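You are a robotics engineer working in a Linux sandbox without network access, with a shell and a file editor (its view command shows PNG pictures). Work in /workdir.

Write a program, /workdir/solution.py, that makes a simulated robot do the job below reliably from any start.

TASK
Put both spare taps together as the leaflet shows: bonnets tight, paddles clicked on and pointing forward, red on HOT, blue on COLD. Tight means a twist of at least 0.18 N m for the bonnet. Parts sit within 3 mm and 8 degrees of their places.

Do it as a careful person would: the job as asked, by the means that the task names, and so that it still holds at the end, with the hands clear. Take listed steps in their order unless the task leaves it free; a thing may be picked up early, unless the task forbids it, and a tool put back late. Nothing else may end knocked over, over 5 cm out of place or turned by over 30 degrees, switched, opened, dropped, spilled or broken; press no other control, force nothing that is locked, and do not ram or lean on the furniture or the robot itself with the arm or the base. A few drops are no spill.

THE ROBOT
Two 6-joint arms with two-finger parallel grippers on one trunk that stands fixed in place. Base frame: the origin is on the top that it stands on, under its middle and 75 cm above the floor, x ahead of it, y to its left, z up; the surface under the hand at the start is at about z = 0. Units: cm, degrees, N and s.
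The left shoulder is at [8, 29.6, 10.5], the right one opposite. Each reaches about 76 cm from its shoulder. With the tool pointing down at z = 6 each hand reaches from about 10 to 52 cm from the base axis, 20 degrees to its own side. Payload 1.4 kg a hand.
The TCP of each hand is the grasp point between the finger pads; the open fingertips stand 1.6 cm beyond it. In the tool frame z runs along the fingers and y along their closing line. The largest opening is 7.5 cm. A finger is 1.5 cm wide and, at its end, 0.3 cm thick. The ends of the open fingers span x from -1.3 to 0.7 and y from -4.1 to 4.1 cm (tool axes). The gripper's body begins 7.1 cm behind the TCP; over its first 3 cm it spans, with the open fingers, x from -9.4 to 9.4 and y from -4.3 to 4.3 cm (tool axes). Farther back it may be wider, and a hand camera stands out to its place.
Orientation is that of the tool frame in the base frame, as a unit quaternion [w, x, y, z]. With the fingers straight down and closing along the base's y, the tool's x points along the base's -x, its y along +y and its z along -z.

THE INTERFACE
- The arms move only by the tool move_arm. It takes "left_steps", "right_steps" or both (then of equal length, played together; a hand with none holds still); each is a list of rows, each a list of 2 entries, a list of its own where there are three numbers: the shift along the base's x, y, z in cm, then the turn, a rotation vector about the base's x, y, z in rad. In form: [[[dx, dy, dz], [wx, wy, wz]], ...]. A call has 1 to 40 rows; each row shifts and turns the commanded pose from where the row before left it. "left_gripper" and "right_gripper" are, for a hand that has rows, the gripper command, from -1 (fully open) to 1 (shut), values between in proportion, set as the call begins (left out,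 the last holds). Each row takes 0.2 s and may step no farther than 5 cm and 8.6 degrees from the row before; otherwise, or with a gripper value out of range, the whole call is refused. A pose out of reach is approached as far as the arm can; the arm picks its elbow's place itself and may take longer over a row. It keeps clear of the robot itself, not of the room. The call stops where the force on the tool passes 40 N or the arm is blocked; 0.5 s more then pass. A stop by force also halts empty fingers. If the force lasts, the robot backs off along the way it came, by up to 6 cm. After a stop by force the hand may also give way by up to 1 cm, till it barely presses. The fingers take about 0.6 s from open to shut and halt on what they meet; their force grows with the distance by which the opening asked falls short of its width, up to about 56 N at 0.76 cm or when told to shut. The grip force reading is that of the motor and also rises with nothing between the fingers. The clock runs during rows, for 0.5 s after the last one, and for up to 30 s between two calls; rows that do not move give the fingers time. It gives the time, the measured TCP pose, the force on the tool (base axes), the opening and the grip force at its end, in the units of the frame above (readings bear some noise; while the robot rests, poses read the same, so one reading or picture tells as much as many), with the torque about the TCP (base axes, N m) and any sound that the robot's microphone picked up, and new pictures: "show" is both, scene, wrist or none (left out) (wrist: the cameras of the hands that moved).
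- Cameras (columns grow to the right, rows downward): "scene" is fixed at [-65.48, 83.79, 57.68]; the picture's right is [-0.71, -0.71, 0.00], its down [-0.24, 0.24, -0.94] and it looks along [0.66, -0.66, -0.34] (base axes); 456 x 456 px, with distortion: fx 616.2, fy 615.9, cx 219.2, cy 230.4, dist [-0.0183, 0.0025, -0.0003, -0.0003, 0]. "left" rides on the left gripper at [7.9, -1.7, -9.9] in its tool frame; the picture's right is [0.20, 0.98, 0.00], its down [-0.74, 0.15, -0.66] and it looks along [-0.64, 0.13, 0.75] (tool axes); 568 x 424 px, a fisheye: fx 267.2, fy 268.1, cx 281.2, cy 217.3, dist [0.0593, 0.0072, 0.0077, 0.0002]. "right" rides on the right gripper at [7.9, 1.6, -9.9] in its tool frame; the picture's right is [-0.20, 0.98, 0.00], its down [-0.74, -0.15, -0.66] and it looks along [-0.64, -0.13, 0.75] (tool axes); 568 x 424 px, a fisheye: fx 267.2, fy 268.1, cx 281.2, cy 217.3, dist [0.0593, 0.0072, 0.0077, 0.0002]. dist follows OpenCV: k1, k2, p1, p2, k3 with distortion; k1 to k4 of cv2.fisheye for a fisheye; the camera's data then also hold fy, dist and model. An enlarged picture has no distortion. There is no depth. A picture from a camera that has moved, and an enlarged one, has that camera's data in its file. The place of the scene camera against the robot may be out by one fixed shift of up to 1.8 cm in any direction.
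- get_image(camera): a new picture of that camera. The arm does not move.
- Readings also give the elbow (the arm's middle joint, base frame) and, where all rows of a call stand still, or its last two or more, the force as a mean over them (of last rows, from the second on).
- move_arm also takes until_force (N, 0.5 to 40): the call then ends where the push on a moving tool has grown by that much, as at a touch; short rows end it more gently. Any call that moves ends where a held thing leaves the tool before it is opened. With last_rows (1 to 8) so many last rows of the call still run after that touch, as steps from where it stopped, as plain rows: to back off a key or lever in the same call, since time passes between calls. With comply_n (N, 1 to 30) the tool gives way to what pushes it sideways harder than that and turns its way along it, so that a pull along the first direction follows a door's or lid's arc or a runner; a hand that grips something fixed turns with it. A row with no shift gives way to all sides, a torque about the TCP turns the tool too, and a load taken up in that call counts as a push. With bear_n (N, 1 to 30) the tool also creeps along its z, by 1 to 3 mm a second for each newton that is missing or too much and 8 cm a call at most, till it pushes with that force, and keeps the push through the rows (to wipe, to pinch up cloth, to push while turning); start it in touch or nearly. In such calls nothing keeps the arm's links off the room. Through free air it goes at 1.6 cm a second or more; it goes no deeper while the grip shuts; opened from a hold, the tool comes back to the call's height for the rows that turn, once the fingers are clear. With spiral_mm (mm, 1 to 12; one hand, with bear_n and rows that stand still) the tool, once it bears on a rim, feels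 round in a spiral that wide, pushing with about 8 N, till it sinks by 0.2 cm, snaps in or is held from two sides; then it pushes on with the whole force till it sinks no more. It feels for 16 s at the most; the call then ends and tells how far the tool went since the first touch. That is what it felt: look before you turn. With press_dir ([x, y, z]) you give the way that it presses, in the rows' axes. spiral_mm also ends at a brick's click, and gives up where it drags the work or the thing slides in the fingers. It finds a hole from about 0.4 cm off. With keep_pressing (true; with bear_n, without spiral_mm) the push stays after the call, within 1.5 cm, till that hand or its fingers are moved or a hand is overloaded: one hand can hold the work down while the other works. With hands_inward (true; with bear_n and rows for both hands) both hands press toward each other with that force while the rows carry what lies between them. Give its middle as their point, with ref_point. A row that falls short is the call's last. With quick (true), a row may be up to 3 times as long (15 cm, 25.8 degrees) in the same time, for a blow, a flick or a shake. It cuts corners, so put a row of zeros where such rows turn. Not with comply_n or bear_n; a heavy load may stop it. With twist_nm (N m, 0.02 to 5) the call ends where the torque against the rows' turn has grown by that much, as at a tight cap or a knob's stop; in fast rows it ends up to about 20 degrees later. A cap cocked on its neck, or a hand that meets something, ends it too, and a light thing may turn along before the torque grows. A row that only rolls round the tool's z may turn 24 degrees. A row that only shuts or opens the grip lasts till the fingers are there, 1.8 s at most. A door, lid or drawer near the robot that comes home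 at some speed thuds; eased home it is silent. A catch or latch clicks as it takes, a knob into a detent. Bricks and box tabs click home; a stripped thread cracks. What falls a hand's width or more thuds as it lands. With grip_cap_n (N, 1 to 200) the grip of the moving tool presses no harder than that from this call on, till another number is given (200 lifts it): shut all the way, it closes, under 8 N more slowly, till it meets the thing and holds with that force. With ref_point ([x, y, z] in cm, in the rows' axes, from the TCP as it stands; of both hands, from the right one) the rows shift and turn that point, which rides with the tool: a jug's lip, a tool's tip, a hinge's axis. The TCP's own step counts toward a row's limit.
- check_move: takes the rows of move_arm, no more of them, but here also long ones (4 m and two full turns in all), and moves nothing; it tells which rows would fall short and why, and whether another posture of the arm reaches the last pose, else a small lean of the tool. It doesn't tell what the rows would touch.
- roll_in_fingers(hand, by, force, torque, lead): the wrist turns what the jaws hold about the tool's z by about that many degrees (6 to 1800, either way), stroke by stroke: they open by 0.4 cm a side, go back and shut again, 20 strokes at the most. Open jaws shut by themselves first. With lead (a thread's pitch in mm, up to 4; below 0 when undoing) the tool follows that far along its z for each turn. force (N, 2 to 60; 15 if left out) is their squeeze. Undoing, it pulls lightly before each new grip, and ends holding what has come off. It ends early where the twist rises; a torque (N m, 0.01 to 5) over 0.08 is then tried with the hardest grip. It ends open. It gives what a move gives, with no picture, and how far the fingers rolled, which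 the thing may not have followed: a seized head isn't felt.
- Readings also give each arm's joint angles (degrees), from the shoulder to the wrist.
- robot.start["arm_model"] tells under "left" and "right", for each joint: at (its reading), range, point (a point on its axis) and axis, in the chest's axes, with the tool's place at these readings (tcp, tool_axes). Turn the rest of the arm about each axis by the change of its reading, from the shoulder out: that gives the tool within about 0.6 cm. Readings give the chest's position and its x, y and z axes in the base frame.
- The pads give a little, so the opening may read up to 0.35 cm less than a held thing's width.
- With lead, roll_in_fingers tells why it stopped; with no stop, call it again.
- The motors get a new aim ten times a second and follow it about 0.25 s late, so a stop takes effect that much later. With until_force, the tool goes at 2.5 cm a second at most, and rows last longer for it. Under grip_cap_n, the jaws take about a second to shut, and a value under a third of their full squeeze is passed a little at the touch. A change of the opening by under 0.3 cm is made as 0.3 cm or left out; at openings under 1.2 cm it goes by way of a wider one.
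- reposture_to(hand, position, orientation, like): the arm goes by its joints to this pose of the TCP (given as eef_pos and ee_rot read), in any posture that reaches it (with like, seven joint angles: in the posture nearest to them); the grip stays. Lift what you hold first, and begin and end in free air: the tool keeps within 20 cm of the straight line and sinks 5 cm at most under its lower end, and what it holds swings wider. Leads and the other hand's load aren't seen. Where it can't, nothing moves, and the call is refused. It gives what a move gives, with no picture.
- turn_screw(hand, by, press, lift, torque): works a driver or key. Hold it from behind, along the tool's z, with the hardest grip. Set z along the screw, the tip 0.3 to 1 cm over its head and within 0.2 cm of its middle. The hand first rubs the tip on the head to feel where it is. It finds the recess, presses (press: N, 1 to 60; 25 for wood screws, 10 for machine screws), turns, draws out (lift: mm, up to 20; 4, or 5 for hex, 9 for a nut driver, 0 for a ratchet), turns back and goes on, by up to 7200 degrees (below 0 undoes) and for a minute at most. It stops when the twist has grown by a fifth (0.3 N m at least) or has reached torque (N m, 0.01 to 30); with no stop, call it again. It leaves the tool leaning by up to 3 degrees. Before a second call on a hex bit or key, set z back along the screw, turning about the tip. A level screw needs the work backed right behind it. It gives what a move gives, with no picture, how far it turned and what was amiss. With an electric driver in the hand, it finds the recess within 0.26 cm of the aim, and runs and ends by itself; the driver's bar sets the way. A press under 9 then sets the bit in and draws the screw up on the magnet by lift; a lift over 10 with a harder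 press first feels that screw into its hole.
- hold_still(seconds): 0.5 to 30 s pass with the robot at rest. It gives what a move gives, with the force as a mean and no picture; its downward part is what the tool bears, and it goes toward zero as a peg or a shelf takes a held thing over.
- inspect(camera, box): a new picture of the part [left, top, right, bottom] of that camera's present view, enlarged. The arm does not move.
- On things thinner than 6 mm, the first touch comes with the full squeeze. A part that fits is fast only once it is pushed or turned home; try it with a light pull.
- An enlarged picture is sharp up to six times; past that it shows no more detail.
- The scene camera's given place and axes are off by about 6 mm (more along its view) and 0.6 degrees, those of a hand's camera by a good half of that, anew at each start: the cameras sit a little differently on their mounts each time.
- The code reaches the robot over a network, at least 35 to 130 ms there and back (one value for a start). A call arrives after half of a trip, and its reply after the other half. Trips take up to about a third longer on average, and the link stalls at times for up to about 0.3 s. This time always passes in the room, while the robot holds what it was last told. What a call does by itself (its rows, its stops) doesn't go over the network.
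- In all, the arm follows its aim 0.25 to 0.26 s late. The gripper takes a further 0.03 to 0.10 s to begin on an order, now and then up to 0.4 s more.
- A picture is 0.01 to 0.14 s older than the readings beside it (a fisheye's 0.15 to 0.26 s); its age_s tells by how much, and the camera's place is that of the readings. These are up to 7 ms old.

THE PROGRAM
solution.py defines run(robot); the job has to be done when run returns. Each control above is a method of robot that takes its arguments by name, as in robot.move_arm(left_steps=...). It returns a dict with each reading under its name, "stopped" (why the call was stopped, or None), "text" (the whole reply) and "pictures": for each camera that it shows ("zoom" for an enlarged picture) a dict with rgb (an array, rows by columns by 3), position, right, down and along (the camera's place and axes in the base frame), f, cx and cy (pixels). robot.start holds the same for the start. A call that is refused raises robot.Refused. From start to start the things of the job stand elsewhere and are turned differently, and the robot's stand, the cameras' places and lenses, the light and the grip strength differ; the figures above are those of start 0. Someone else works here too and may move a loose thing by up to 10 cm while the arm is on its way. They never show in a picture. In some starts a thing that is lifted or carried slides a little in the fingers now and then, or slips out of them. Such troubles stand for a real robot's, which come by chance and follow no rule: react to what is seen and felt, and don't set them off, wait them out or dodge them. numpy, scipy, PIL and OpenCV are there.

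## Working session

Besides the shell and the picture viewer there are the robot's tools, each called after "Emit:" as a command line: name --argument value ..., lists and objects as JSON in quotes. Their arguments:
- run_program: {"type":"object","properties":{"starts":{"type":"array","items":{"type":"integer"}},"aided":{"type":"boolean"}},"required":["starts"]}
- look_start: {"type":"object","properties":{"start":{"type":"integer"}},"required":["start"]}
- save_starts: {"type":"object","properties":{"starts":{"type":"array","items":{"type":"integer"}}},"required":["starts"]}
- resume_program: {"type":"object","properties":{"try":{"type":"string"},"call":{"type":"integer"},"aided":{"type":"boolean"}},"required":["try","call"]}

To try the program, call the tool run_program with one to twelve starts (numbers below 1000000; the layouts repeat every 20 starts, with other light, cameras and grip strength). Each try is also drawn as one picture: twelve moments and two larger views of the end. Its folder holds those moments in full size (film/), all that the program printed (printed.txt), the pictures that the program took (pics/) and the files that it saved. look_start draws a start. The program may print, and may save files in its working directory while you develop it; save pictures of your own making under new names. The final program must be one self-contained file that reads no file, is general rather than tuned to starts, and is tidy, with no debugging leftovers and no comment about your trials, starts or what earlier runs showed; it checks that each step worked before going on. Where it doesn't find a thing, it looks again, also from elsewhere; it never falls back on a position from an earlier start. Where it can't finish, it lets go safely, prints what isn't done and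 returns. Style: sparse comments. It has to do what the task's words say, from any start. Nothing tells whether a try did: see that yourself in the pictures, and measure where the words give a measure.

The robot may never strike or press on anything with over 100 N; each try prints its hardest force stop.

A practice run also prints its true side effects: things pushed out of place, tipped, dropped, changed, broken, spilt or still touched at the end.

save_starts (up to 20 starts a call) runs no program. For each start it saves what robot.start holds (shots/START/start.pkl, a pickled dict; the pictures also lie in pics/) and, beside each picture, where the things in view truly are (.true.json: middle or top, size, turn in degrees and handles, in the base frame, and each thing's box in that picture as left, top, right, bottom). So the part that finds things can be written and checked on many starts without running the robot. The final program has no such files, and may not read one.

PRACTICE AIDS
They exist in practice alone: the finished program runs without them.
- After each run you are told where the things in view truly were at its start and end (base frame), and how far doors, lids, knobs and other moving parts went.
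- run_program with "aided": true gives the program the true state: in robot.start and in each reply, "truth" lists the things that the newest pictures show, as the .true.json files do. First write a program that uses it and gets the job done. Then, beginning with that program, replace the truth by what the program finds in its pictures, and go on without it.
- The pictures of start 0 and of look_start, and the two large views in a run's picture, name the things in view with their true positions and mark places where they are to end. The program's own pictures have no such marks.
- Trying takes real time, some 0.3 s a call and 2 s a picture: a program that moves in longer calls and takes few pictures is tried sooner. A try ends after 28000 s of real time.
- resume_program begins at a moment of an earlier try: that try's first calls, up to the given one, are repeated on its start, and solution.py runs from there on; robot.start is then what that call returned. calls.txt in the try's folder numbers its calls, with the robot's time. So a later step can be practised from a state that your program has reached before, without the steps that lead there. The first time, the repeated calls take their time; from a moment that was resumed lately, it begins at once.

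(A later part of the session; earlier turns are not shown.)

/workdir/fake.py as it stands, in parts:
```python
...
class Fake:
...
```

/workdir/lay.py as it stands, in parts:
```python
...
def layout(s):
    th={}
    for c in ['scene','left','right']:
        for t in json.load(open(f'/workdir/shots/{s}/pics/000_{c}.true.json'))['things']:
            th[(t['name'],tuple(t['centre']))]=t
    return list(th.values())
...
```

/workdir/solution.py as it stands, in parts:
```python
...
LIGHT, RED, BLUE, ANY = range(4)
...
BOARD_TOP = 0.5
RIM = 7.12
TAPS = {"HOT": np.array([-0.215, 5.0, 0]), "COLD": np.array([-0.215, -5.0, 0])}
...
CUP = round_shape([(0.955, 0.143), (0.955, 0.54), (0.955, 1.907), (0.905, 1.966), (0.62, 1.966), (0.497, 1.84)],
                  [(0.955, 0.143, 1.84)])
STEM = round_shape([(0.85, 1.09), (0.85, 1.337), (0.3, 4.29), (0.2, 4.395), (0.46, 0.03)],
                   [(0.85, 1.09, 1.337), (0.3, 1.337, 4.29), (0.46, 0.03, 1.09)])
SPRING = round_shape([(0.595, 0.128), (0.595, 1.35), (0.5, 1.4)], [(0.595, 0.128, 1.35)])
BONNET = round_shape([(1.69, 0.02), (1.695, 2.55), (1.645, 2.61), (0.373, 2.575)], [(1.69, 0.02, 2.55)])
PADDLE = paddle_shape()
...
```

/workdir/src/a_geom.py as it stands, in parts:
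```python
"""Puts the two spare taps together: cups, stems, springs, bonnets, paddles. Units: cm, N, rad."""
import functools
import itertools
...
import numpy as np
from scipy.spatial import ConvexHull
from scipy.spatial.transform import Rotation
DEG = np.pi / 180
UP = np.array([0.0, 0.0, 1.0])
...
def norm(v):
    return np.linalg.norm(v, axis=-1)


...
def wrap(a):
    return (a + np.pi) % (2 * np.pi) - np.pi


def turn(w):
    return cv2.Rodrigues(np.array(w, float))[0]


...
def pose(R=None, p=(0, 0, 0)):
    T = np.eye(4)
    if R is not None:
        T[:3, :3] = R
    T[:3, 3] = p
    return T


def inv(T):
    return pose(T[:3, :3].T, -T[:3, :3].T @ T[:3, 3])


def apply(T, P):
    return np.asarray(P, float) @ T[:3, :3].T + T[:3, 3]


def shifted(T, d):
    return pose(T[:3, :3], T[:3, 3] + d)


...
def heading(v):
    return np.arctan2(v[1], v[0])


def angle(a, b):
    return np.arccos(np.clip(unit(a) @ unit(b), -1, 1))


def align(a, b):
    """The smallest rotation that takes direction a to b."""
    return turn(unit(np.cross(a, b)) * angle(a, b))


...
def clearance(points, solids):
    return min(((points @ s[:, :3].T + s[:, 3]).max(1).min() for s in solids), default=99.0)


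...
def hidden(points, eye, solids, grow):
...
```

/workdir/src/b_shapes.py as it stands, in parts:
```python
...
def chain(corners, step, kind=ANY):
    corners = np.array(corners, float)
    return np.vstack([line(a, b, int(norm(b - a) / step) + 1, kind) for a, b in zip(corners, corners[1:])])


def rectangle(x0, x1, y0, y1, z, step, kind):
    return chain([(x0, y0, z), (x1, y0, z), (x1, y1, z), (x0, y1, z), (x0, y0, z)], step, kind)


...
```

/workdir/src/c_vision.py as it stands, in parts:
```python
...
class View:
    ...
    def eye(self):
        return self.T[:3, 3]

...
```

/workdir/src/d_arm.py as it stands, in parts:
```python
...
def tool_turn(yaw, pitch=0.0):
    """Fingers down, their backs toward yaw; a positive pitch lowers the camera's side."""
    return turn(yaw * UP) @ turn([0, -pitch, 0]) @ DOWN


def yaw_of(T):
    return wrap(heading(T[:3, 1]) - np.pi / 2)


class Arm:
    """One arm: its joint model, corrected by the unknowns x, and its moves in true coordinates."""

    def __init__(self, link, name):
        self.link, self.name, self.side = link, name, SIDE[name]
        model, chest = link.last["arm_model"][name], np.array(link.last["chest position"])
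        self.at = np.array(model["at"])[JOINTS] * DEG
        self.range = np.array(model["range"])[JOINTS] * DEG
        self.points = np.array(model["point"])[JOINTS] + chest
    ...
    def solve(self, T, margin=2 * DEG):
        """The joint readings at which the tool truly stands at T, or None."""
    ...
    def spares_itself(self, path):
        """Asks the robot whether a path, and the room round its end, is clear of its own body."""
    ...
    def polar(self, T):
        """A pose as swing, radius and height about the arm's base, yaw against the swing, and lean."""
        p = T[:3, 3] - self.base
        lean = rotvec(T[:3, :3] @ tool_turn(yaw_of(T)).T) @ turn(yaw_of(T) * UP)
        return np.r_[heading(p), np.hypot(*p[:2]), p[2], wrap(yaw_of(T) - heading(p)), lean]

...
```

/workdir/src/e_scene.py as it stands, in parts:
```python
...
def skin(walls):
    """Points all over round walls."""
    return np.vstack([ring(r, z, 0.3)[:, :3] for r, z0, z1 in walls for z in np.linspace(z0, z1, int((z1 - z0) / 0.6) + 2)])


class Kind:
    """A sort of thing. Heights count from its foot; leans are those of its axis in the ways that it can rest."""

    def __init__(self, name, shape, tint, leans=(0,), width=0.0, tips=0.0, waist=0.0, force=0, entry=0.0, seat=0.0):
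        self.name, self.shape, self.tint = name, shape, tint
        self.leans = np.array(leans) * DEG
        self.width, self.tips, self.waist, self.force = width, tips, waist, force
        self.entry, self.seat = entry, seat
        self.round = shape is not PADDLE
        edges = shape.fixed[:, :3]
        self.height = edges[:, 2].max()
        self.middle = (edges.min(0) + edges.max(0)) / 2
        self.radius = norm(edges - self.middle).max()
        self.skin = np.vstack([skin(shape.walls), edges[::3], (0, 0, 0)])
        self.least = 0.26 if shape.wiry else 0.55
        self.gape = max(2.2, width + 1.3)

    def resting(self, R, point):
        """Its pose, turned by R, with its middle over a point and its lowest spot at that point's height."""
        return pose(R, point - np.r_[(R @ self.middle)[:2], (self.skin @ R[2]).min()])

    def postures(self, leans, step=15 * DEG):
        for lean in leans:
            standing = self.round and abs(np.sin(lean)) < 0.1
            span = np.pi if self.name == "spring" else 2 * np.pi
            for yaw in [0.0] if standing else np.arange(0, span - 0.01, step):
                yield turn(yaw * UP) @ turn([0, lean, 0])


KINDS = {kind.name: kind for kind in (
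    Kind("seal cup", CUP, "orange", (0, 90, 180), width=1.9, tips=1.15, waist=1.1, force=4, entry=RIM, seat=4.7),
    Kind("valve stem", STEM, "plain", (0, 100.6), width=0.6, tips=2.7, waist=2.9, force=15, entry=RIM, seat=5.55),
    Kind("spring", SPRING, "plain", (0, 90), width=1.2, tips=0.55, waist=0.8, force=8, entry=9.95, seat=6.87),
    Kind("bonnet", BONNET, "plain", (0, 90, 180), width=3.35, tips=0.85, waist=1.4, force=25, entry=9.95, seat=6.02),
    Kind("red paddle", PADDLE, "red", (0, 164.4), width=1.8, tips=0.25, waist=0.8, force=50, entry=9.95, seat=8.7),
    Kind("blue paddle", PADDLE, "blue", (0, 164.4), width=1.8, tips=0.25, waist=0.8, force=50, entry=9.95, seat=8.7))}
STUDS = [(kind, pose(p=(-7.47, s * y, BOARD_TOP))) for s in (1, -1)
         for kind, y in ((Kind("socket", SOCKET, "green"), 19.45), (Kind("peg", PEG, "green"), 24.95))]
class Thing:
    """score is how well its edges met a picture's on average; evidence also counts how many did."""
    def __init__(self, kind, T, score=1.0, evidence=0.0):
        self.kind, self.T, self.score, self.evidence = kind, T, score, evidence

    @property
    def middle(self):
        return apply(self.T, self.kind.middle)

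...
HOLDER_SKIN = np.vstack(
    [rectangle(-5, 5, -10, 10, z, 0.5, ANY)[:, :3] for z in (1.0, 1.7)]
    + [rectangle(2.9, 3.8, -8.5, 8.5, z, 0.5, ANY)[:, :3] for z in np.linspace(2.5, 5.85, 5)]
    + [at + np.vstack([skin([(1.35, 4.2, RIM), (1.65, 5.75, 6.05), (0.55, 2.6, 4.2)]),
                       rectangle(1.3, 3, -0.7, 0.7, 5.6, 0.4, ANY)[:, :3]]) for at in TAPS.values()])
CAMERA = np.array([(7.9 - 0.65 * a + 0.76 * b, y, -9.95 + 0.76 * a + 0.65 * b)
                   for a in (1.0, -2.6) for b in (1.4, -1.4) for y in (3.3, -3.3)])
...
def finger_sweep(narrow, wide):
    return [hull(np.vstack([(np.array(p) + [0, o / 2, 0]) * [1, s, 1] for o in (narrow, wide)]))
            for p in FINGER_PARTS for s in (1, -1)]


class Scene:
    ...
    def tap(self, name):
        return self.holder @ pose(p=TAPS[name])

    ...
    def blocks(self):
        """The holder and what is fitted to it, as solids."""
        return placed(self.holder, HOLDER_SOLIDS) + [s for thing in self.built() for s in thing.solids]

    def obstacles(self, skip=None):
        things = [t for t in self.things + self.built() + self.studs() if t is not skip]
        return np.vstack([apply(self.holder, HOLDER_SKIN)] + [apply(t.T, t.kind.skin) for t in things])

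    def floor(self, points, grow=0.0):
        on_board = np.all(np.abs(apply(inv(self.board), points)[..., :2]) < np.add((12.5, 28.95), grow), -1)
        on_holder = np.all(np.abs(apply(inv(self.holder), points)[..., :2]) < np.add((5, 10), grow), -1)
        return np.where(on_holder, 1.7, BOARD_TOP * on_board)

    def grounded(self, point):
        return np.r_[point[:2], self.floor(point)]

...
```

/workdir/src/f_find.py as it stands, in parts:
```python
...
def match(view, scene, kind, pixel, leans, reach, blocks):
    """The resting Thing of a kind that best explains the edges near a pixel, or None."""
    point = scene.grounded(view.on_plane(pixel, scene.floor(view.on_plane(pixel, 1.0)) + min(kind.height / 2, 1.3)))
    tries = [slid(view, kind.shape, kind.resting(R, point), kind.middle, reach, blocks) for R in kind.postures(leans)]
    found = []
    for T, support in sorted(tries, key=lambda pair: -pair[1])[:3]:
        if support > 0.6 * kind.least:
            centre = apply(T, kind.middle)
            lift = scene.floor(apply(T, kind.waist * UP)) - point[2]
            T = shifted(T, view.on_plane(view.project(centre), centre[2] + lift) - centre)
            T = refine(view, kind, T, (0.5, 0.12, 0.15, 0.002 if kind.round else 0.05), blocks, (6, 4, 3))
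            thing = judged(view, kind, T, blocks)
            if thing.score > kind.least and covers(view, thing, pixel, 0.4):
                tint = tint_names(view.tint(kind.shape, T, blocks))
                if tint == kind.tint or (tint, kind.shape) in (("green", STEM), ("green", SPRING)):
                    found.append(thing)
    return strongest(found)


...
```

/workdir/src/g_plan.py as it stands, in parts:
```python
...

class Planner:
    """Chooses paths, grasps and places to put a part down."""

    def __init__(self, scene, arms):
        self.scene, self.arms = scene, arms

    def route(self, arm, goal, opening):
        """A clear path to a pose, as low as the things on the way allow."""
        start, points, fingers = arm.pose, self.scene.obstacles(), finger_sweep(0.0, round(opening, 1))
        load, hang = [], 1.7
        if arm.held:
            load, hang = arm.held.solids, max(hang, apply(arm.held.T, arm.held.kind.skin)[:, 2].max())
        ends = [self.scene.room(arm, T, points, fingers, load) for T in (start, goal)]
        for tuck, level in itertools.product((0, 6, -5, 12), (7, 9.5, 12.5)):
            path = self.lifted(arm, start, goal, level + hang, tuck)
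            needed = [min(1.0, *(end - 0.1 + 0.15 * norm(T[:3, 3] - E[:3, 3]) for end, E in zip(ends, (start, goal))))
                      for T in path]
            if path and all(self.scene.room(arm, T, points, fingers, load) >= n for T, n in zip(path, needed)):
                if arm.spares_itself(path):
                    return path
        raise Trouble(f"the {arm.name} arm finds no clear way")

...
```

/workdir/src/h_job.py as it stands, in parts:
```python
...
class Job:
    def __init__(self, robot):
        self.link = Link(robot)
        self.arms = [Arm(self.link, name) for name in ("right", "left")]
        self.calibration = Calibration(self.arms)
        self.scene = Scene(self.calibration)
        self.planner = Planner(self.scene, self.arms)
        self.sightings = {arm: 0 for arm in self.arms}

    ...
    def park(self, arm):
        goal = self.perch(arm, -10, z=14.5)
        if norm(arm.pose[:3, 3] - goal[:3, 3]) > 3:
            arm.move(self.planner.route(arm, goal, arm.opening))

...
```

```bash
cd /workdir && python3 - <<'E'
s=open('src/e_scene.py').read()
a=s.index('class Kind:'); b=s.index('    def resting(')
s=s[:a]+'''class Kind:
    """A sort of thing. leans are those of its axis in the ways that it can rest; it rights itself from topple.

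    The fingers hold it, width apart and with force, at the first of grips when it stands and at the second when it lies.
    Going onto a tap, its foot passes the heights entry, release (where it is let go) and seat (where it ends).
    """

    def __init__(self, name, shape, tint, leans=(0,), topple=18, width=0.0, force=0, grips=(0, 0), heights=(0, 0, 0)):
        self.name, self.shape, self.tint = name, shape, tint
        self.leans, self.topple = np.array(leans) * DEG, topple * DEG
        self.width, self.force, self.grips = width, force, grips
        self.entry, self.release, self.seat = heights
        self.round = shape is not PADDLE
        edges = shape.fixed[:, :3]
        self.height = edges[:, 2].max()
        self.middle = (edges.min(0) + edges.max(0)) / 2
        self.radius = norm(edges - self.middle).max()
        self.skin = np.vstack([skin(shape.walls), edges[::3], (0, 0, 0)])
        self.least = 0.26 if shape.wiry else 0.55
        self.gape = max(2.2, width + 1.3)

'''+s[b:]
a=s.index('KINDS = '); b=s.index('STUDS = ')
s=s[:a]+'''KINDS = {kind.name: kind for kind in (
    Kind("seal cup", CUP, "orange", (0, 90, 180), 18, 1.9, 4, (1.6, 1.0), (RIM, 6.45, 4.7)),
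    Kind("valve stem", STEM, "plain", (0, 100.6), 6, 0.6, 15, (3.15, 3.0), (RIM, 5.55, 5.55)),
    Kind("spring", SPRING, "plain", (0, 90), 18, 1.2, 8, (1.0, 0.85), (9.95, 7.15, 6.87)),
    Kind("bonnet", BONNET, "plain", (0, 90, 180), 18, 3.35, 25, (1.35, 1.3), (9.95, 6.8, 6.02)),
    Kind("red paddle", PADDLE, "red", (0, 164.4), 18, 1.8, 50, (0.72, 0.8), (9.95, 8.8, 8.7)),
    Kind("blue paddle", PADDLE, "blue", (0, 164.4), 18, 1.8, 50, (0.72, 0.8), (9.95, 8.8, 8.7)))}
'''+s[b:]
s=s.replace('''        self.kind, self.T, self.score, self.evidence = kind, T, score, evidence
''','''        self.kind, self.T, self.score, self.evidence = kind, T, score, evidence
        self.misses = 0
''')
s=s.replace('''CAMERA = np.array''','''BOARD_SKIN = rectangle(-12.5, 12.5, -28.95, 28.95, BOARD_TOP, 0.35, ANY)[:, :3]
CAMERA = np.array''')
s=s.replace('''        return np.vstack([apply(self.holder, HOLDER_SKIN)] + [apply(t.T, t.kind.skin) for t in things])''','''        fixed = [apply(self.holder, HOLDER_SKIN), apply(self.board, BOARD_SKIN)]
        return np.vstack(fixed + [apply(t.T, t.kind.skin) for t in things])''')
open('src/e_scene.py','w').write(s)
s=open('src/f_find.py').read()
s=s.replace("kind.waist * UP","kind.grips[1] * UP")
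open('src/f_find.py','w').write(s)
s=open('src/d_arm.py').read()
s=s.replace('''class Arm:''','''def pitch_of(T):
    fingers = T[:3, 2] @ tool_turn(yaw_of(T))
    return np.arctan2(-fingers[0], fingers[2])


class Arm:''')
open('src/d_arm.py','w').write(s)

s=open('src/g_plan.py').read()
s=s.replace('''class Planner:
    """Chooses paths, grasps and places to put a part down."""
''','''HOVER = 4.5
PITCHES = np.array([0, 15, -15, 30, -31, 46]) * DEG
FINGERTIP = np.array([(0.68, 0, 1.55), (-0.58, 0, 1.55)])
# A pose G of an arm with a part held in it: to pick that up, to fit it on a tap, or to put it down.
Step = collections.namedtuple("Step", "cost arm G held tap")


class Router:
    """Finds clear paths."""
''').replace('''    def __init__(self, scene, arms):
        self.scene, self.arms = scene, arms
''','''    def __init__(self, scene):
        self.scene = scene
''').replace("(7, 9.5, 12.5)","(6.3, 9, 12.3)")
s+='''

def holds(thing, yaws):
    """The ways to hold a resting part: tool poses, each with the part in the tool's axes and a cost."""
    kind, T = thing.kind, thing.T
    lean = angle(T[:3, 2], UP)
    standing = np.sin(lean) < 0.5
    if not kind.round:
        level = T[:3, :3] @ turn([0, 0 if lean < 1 else -kind.leans[1], 0])
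        frames = [(T, level @ turn(np.pi * UP), 0.0), (T, level, 1.5)]
    elif standing:
        frames = [(pose(turn(yaw * UP) @ turn([0, np.pi * (lean > 1), 0]), T[:3, 3]), turn(yaw * UP), 0.0) for yaw in yaws]
    else:
        ends = [(T[:3, 2], T[:3, 3])] + [(-T[:3, 2], apply(T, kind.height * UP))] * kind.shape.wiry
        frames = []
        for (axis, foot), s in itertools.product(ends, (1, -1)):
            level = turn(heading(s * axis) * UP)
            frames.append((pose(level @ turn([0, s * angle(axis, UP), 0]), foot), level, 0.0))
    for (T, level, cost), pitch in itertools.product(frames, PITCHES):
        R = level @ tool_turn(0, pitch)
        anchor = (0.5 * np.sin(pitch) - 0.25 * (cost > 0), 0, 1.15)
        G = pose(R, apply(T, kind.grips[int(lean > 0.8)] * UP) - R @ anchor)
        yield G, Thing(kind, inv(G) @ T), cost + abs(pitch) / (20 * DEG)


class Plan:
    """Finds how a part gets onto one of some taps, by way of as few places to put it down as possible."""

    def __init__(self, scene, arms, kind, taps, source=None, least=0.1):
        self.scene, self.arms, self.kind, self.taps, self.least = scene, arms, kind, taps, least
        self.points = scene.obstacles(skip=source)
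        self.blocks = scene.blocks()
        self.fingers = finger_sweep(kind.width, kind.gape)
        self.known = {}

    def remembered(self, find, arm, thing, relays):
        key = (find.__name__, arm, relays, *np.round(thing.T[:3].ravel() * 12))
        if key not in self.known:
            self.known[key] = find(arm, thing, relays)
        return self.known[key]

    def strain(self, arm, G):
        """How far a pose lies from the arm's comfort; infinite where it is hopeless."""
        p = G[:3, 3] - arm.base
        radius, roll = np.hypot(*p[:2]), abs(wrap(yaw_of(G) - heading(p)))
        if radius > 56 or roll > 135 * DEG:
            return np.inf
        return 0.5 * roll + max(radius - 32, 20 - radius, 0) / 8

    def squeeze(self, arm, G, rise, load=()):
        """How tight the straight way down to a pose is; infinite where it is barred or out of reach."""
        tips = apply(G, np.vstack([FINGERTIP + [0, y * self.kind.gape / 2, 0] for y in (1, -1)]))
        room = (tips[:, 2] - self.scene.floor(tips)).min() + 0.6
        if room < 0.66 or arm.solve(G) is None or arm.solve(shifted(G, rise * UP)) is None:
            return np.inf
        for up in (0, rise / 2, rise):
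            room = min(room, self.scene.room(arm, shifted(G, up * UP), self.points, self.fingers, load))
            if room < self.least:
                return np.inf
        return 5 * max(0.65 - room, 0)

    def cheapest(self, options, price):
        """The best of options sorted by their least cost; price gives a Step, or None."""
        best = None
        for cost, *option in sorted(options, key=lambda option: option[0]):
            if cost >= (best.cost - 0.05 if best else np.inf):
                break
            step = price(cost, *option)
            if step and step.cost < (best.cost if best else np.inf):
                if self.spared(step):
                    best = step
        return best

    def spared(self, step):
        return step.arm.spares_itself([shifted(step.G, HOVER * UP), step.G][step.tap is not None:])

    def pickup(self, arm, thing, relays):
        """The best grasp of a resting part, with one arm or (None) either."""
        def price(cost, arm, G, held):
            own = clearance(apply(held.T, self.kind.skin), finger_sweep(self.kind.width + 0.05, self.kind.gape))
            if own < -0.04:
                return None
            tips = apply(G, FINGERTIP)
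            lift = max(0.0, self.scene.floor(thing.middle) + 0.15 - tips[:, 2].min()) if thing.T[2, 2] < 0.9 else 0.0
            G, held = shifted(G, lift * UP), Thing(self.kind, inv(shifted(G, lift * UP)) @ G @ held.T)
            cost += self.squeeze(arm, G, HOVER)
            onward = cost < np.inf and self.remembered(self.onward, arm, held, relays)
            if not onward:
                return None
            eyes = [apply(G, arm.drawn_mount[:3, 3]) + up * UP for up in (0, HOVER)]
            unseen = sum(hidden(thing.middle[None], eye, self.blocks, 0.6)[0] for eye in eyes)
            return Step(cost + onward.cost + 3 * unseen, arm, G, held, None)

        options = []
        for hand in [arm] if arm else self.arms:
            yaws = heading(thing.middle - hand.base) + np.arange(-120, 121, 15) * DEG
            options += [(cost + self.strain(hand, G), hand, G, held) for G, held, cost in holds(thing, yaws)]
        return self.cheapest(options, price)

    def onward(self, arm, held, relays):
        return self.putdown(arm, held, relays) if relays else self.fitting(arm, held)

    def fitting(self, arm, held):
        """The best pose that holds a part over a tap, at the height where it is let go."""
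        def price(cost, G, name):
            rise = self.kind.entry + 0.7 - self.kind.release
            cost += self.squeeze(arm, shifted(G, 0.3 * UP), rise - 0.3)
            return Step(cost, arm, G, held, name)

        options = []
        for name in self.taps:
            seat = self.scene.seat(self.kind, name, self.kind.release)
            yaws = heading(seat[:3, 3] - arm.base) + np.pi + np.arange(-90, 91, 15) * DEG if self.kind.round else [0]
            for G in (seat @ pose(turn(yaw * UP)) @ inv(held.T) for yaw in yaws):
                if G[2, 2] < -np.cos(22 * DEG):
                    options.append((self.strain(arm, G), G, name))
        return self.cheapest(options, price)

    @functools.cached_property
    def spots(self):
        """Free places on the board, the roomiest first."""
        x, y = np.meshgrid(np.arange(-10, 9, 1.0), np.arange(-26, 26.1, 1.0))
        keep = ((x > -9) | (np.abs(y) > 7)) & (np.maximum(np.abs(x) + 2, np.abs(y) - 3) > 7)
        spots = apply(self.scene.board, np.c_[x[keep], y[keep], np.full(keep.sum(), BOARD_TOP)])
        room = cKDTree(self.points[self.points[:, 2] > 0.6, :2]).query(spots[:, :2])[0] - self.kind.radius
        chosen = []
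        for i in np.argsort(-room):
            if room[i] > 1.0 and all(norm(spots[i] - spot) > 3.9 for spot, _ in chosen):
                chosen.append((spots[i], 0.3 * max(3.5 - room[i], 0)))
        return chosen

    def rests(self, arm, held):
        """The ways to put a held part down: a cost, the tool's pose, and the part as it will rest."""
        kind = self.kind
        for lean in {*kind.leans, *(-kind.leans * kind.round)}:
            posture = turn([0, lean, 0])
            R = posture @ held.T[:3, :3].T
            pitch = pitch_of(pose(R))
            short = np.clip(pitch, PITCHES.min(), PITCHES.max() + 3 * DEG) - pitch
            if abs(short) > kind.topple:
                continue
            for (spot, cost), yaw in itertools.product(self.spots, np.arange(0, 360, 30) * DEG):
                spin = turn(yaw * UP)
                G = kind.resting(spin @ R @ turn([0, -short, 0]) @ held.T[:3, :3], spot) @ inv(held.T)
                plain = kind.round and abs(np.sin(lean)) < 0.1
                rest = Thing(kind, kind.resting(posture if plain else spin @ posture, spot))
                reach = min(norm(spot - self.scene.tap(name)[:3, 3]) for name in self.taps)
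                yield cost + self.strain(arm, G) + reach / 25 + abs(short) / kind.topple + (abs(lean) > 0.1), G, rest

    def putdown(self, arm, held, relays):
        """A good place to put a held part down, from which it gets on with one relay less (any place, at -1)."""
        found = []
        for cost, G, rest in sorted(self.rests(arm, held), key=lambda option: option[0]):
            if cost == np.inf or len(found) == 5:
                break
            cost += self.squeeze(arm, G, HOVER, held.solids if rest.T[2, 2] < 2 else ())
            onward = cost < np.inf and (relays < 0 or self.remembered(self.pickup, None, rest, relays - 1))
            if onward:
                step = Step(cost + getattr(onward, "cost", 0), arm, G, held, None)
                found += [step] * self.spared(step)
        return min(found, key=lambda step: step.cost, default=None)
'''
s=s.replace("held.solids if rest.T[2, 2] < 2 else ()","")
s=s.replace("self.squeeze(arm, G, HOVER, )","self.squeeze(arm, G, HOVER)").replace("def squeeze(self, arm, G, rise, load=()):","def squeeze(self, arm, G, rise):").replace("self.points, self.fingers, load))","self.points, self.fingers))")
open('src/g_plan.py','w').write(s)
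s=open('src/a_geom.py').read()
s=s.replace("import functools","import collections\nimport functools").replace("import ConvexHull","import ConvexHull, cKDTree")
open('src/a_geom.py','w').write(s)
s=open('src/h_job.py').read()
s=s.replace("self.planner = Planner(self.scene, self.arms)","self.router = Router(self.scene)").replace("self.planner.","self.router.")
open('src/h_job.py','w').write(s)
E
cat > t19.py <<'E'
from fake import *
import sys,time
def setup(n):
    j=Job(Fake(n)); L=layout(n); h=[t for t in L if t['name']=='tap holder'][0]['centre']
    j.calibration.place=np.r_[h[:2],0]
    for a in j.arms: a.x[:]=0
    for t in L:
        if t['name'] in KINDS:
            K=KINDS[t['name']]; c=np.array(t['centre'],float)
            R=turn((t['yaw']-90)*DEG*UP) if not K.round else np.eye(3)
            if t['tilt']>45: R=turn([-np.pi/2,0,0])
            T=pose(R,c-R@([2.05,0,.8] if not K.round else [0,0,K.height/2]))
            if K.round and t['tilt']<45: T[2,3]=j.scene.floor(c)
            if not K.round: T[2,3]=max(j.scene.floor(T[:3,3]),T[2,3])
            if not any(o.kind is K and norm(o.T[:3,3]-T[:3,3])<.5 for o in j.scene.things): j.scene.things.append(Thing(K,T))
    return j
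def show(s): 
    c=s.arm.polar(s.G); return f"{s.arm.name[0].upper()}(r{c[1]:.0f} ro{c[3]/DEG:.0f} p{pitch_of(s.G)/DEG:.0f})"
if __name__=='__main__':
  for n in map(int,sys.argv[1:]):
    j=setup(n); sc=j.scene; o=f'{n}: '; t00=time.time(); worst=0
    for K in KINDS.values():
        for _ in range(2 if K.round else 1):
            taps=[t for t in TAPS if K not in sc.fitted[t] and (K.round or (t=='HOT')==('red' in K.name))]
            t0=time.time(); th=[t for t in sc.things if t.kind is K]; best=None
            for relays in range(3):
                for t in th:
                    P=Plan(sc,j.arms,K,taps,t); s=P.pickup(None,t,relays)
                    if s and (not best or s.cost<best[0].cost): best=(s,t,P)
                if best: break
            worst=max(worst,time.time()-t0)
            if not best: o+=f'{K.name} FAIL; '; sc.things.remove(th[0]); sc.fitted[taps[0]].append(K); continue
            s,t,P=best; o+=K.name[:2]+f' {s.cost:.1f} '
            while True:
                nx=P.onward(s.arm,s.held,relays); o+=show(s)+'>'+(show(nx) if relays or abs(pitch_of(nx.G))>.1 else '')
                if not relays: break
                T=nx.G@s.held.T; lean=K.leans[np.abs(K.leans-angle(T[:3,2],UP)).argmin()]
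                if lean==0: T=K.resting(align(T[:3,2],UP)@T[:3,:3],sc.grounded(apply(T,K.middle)))
                relays-=1; s=P.pickup(None,Thing(K,T),relays)
                if not s: o+='LOST'; nx=nx._replace(tap=taps[0]); break
            o+=nx.tap[0]+'; '; sc.things.remove(t); sc.fitted[nx.tap].append(K)
    print(o,f'[{time.time()-t00:.0f}s worst {worst:.0f} checks {j.link.robot.checks}]',flush=True)
E
(timeout 500 python3 t19.py 0 1 2 3 4 5 6 7 8 9 > /tmp/a.txt 2>&1 &  timeout 500 python3 t19.py 10 11 12 13 14 15 16 17 18 19 > /tmp/b.txt 2>&1; wait); cat /tmp/a.txt /tmp/b.txt
```

```text
0: se 0.1 L(r33 ro0 p-0)>H; se 0.4 R(r22 ro0 p-0)>C; va 0.8 R(r18 ro-15 p-0)>C; va 1.3 L(r12 ro30 p-0)>H; sp 2.0 L(r29 ro0 p-0)>H; sp 11.8 L(r21 ro85 p-0)>L(r24 ro-2 p-0)L(r23 ro-2 p46)>L(r30 ro-58 p-31)R(r37 ro15 p-0)>C; bo 0.5 R(r29 ro15 p-0)>C; bo 0.8 L(r30 ro0 p15)>L(r32 ro0 p15)H; re 3.5 R(r26 ro56 p15)>R(r43 ro-59 p15)H; bl 11.4 L(r24 ro-11 p15)>L(r22 ro34 p15)L(r22 ro33 p-15)>L(r40 ro-124 p-15)C;  [307s worst 297 checks 21]
1: se 0.0 L(r23 ro0 p-0)>H; se 0.6 R(r18 ro0 p-0)>C; va 0.4 R(r25 ro-0 p-0)>C; va 1.2 L(r12 ro30 p-0)>H; sp 1.7 L(r21 ro0 p-0)>H; sp 2.7 R(r37 ro-0 p-0)>C; bo 0.3 L(r27 ro-30 p-0)>H; bo 0.9 R(r31 ro60 p-0)>C; re 5.4 R(r20 ro-49 p-15)>R(r43 ro121 p-15)H; blue paddle FAIL;  [6s worst 2 checks 13]
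Traceback (most recent call last):
  File "/workdir/t19.py", line 32, in <module>
    if not best: o+=f'{K.name} FAIL; '; sc.things.remove(th[0]); sc.fitted[taps[0]].append(K); continue
                                                         ~~^^^
IndexError: list index out of range
10: se 0.0 L(r24 ro0 p-0)>H; se 1.2 R(r35 ro-60 p-0)>C; va 0.1 L(r19 ro0 p-0)>H; va 0.6 R(r18 ro0 p-0)>C; sp 2.3 R(r20 ro-0 p-0)>C; sp 2.8 L(r29 ro120 p-0)>H; bo 0.1 L(r27 ro0 p-0)>H; bo 0.5 R(r29 ro15 p-0)>C; re 3.5 R(r26 ro54 p15)>R(r43 ro-59 p15)H; blue paddle FAIL;  [6s worst 3 checks 3]
11: se 0.4 R(r19 ro0 p-0)>C; se 2.4 R(r19 ro0 p-0)>H; va 0.9 R(r26 ro60 p-0)>C; va 1.5 L(r11 ro45 p-0)>H; sp 2.2 R(r25 ro15 p-0)>C; sp 2.5 L(r26 ro0 p15)>L(r32 ro0 p15)H; bo 0.5 R(r29 ro15 p-0)>C; bo 0.8 L(r30 ro-90 p-0)>H; re 4.0 R(r16 ro58 p15)>R(r43 ro-59 p15)H; bl 2.7 L(r22 ro19 p15)>L(r40 ro56 p15)C;  [8s worst 3 checks 18]
12: se 0.5 R(r36 ro0 p-0)>H; se 1.0 R(r16 ro-30 p-0)>C; va 0.2 R(r18 ro0 p-0)>H; va 1.0 L(r21 ro0 p-0)>L(r32 ro7 p-0)R(r32 ro0 p-0)>C; sp 1.7 R(r20 ro0 p-0)>H; sp 5.2 L(r34 ro0 p46)>L(r32 ro8 p46)R(r32 ro-0 p-0)>C; bo 0.8 R(r26 ro0 p15)>R(r31 ro-0 p15)H; bo 1.0 R(r40 ro0 p-0)>C; re 3.6 R(r23 ro132 p-15)>R(r30 ro-3 p-15)R(r30 ro-3 p0)>H; bl 3.3 L(r29 ro-36 p-0)>L(r32 ro94 p-0)R(r34 ro-35 p-0)>C;  [23s worst 5 checks 14]
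Traceback (most recent call last):
  File "/workdir/t19.py", line 32, in <module>
    if not best: o+=f'{K.name} FAIL; '; sc.things.remove(th[0]); sc.fitted[taps[0]].append(K); continue
                                                         ~~^^^
IndexError: list index out of range
```

```bash
cd /workdir && cat > t20.py <<'E'
from t19 import *
j=setup(0)
for a in j.arms:
    T,ax,pt=a.chain(np.array([0,0,np.pi/2,np.pi/2,np.pi/2,0])); print(T,'\n',ax,'\n',pt,'\n',a.range/DEG)
E
python3 t20.py
```

```text
[[ -1.    -0.    -0.    28.09]
 [ -0.     1.    -0.   -30.  ]
 [  0.    -0.    -1.    18.86]
 [  0.     0.     0.     1.  ]] 
 [[ 0.  0.  1.]
 [ 0.  1.  0.]
 [ 0.  1.  0.]
 [ 0.  1.  0.]
 [-1.  0.  0.]
 [-0. -0. -1.]] 
 [[  5.99 -30.     6.4 ]
 [  7.99 -30.    10.49]
 [  7.99 -30.    36.9 ]
 [ 32.49 -30.    42.89]
 [ 36.44 -30.    35.49]
 [ 32.49 -30.    31.96]] 
 [[-148.  173.]
 [ -88.  118.]
 [   2.  175.]
 [ -88.   88.]
 [   2.  178.]
 [-118.  118.]]
[[-1.    0.    0.   28.09]
 [ 0.    1.    0.   30.  ]
 [-0.    0.   -1.   18.86]
 [ 0.    0.    0.    1.  ]] 
 [[ 0.  0. -1.]
 [ 0.  1.  0.]
 [ 0.  1.  0.]
 [ 0.  1. -0.]
 [ 1. -0.  0.]
 [-0. -0.  1.]] 
 [[ 5.99 30.    6.4 ]
 [ 7.99 30.   10.49]
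 [ 7.99 30.   36.9 ]
 [32.49 29.99 42.9 ]
 [36.44 30.   35.49]
 [32.49 29.99 31.97]] 
 [[-148.  173.]
 [ -88.  118.]
 [   2.  175.]
 [ -88.   88.]
 [   2.  178.]
 [-118.  118.]]
```

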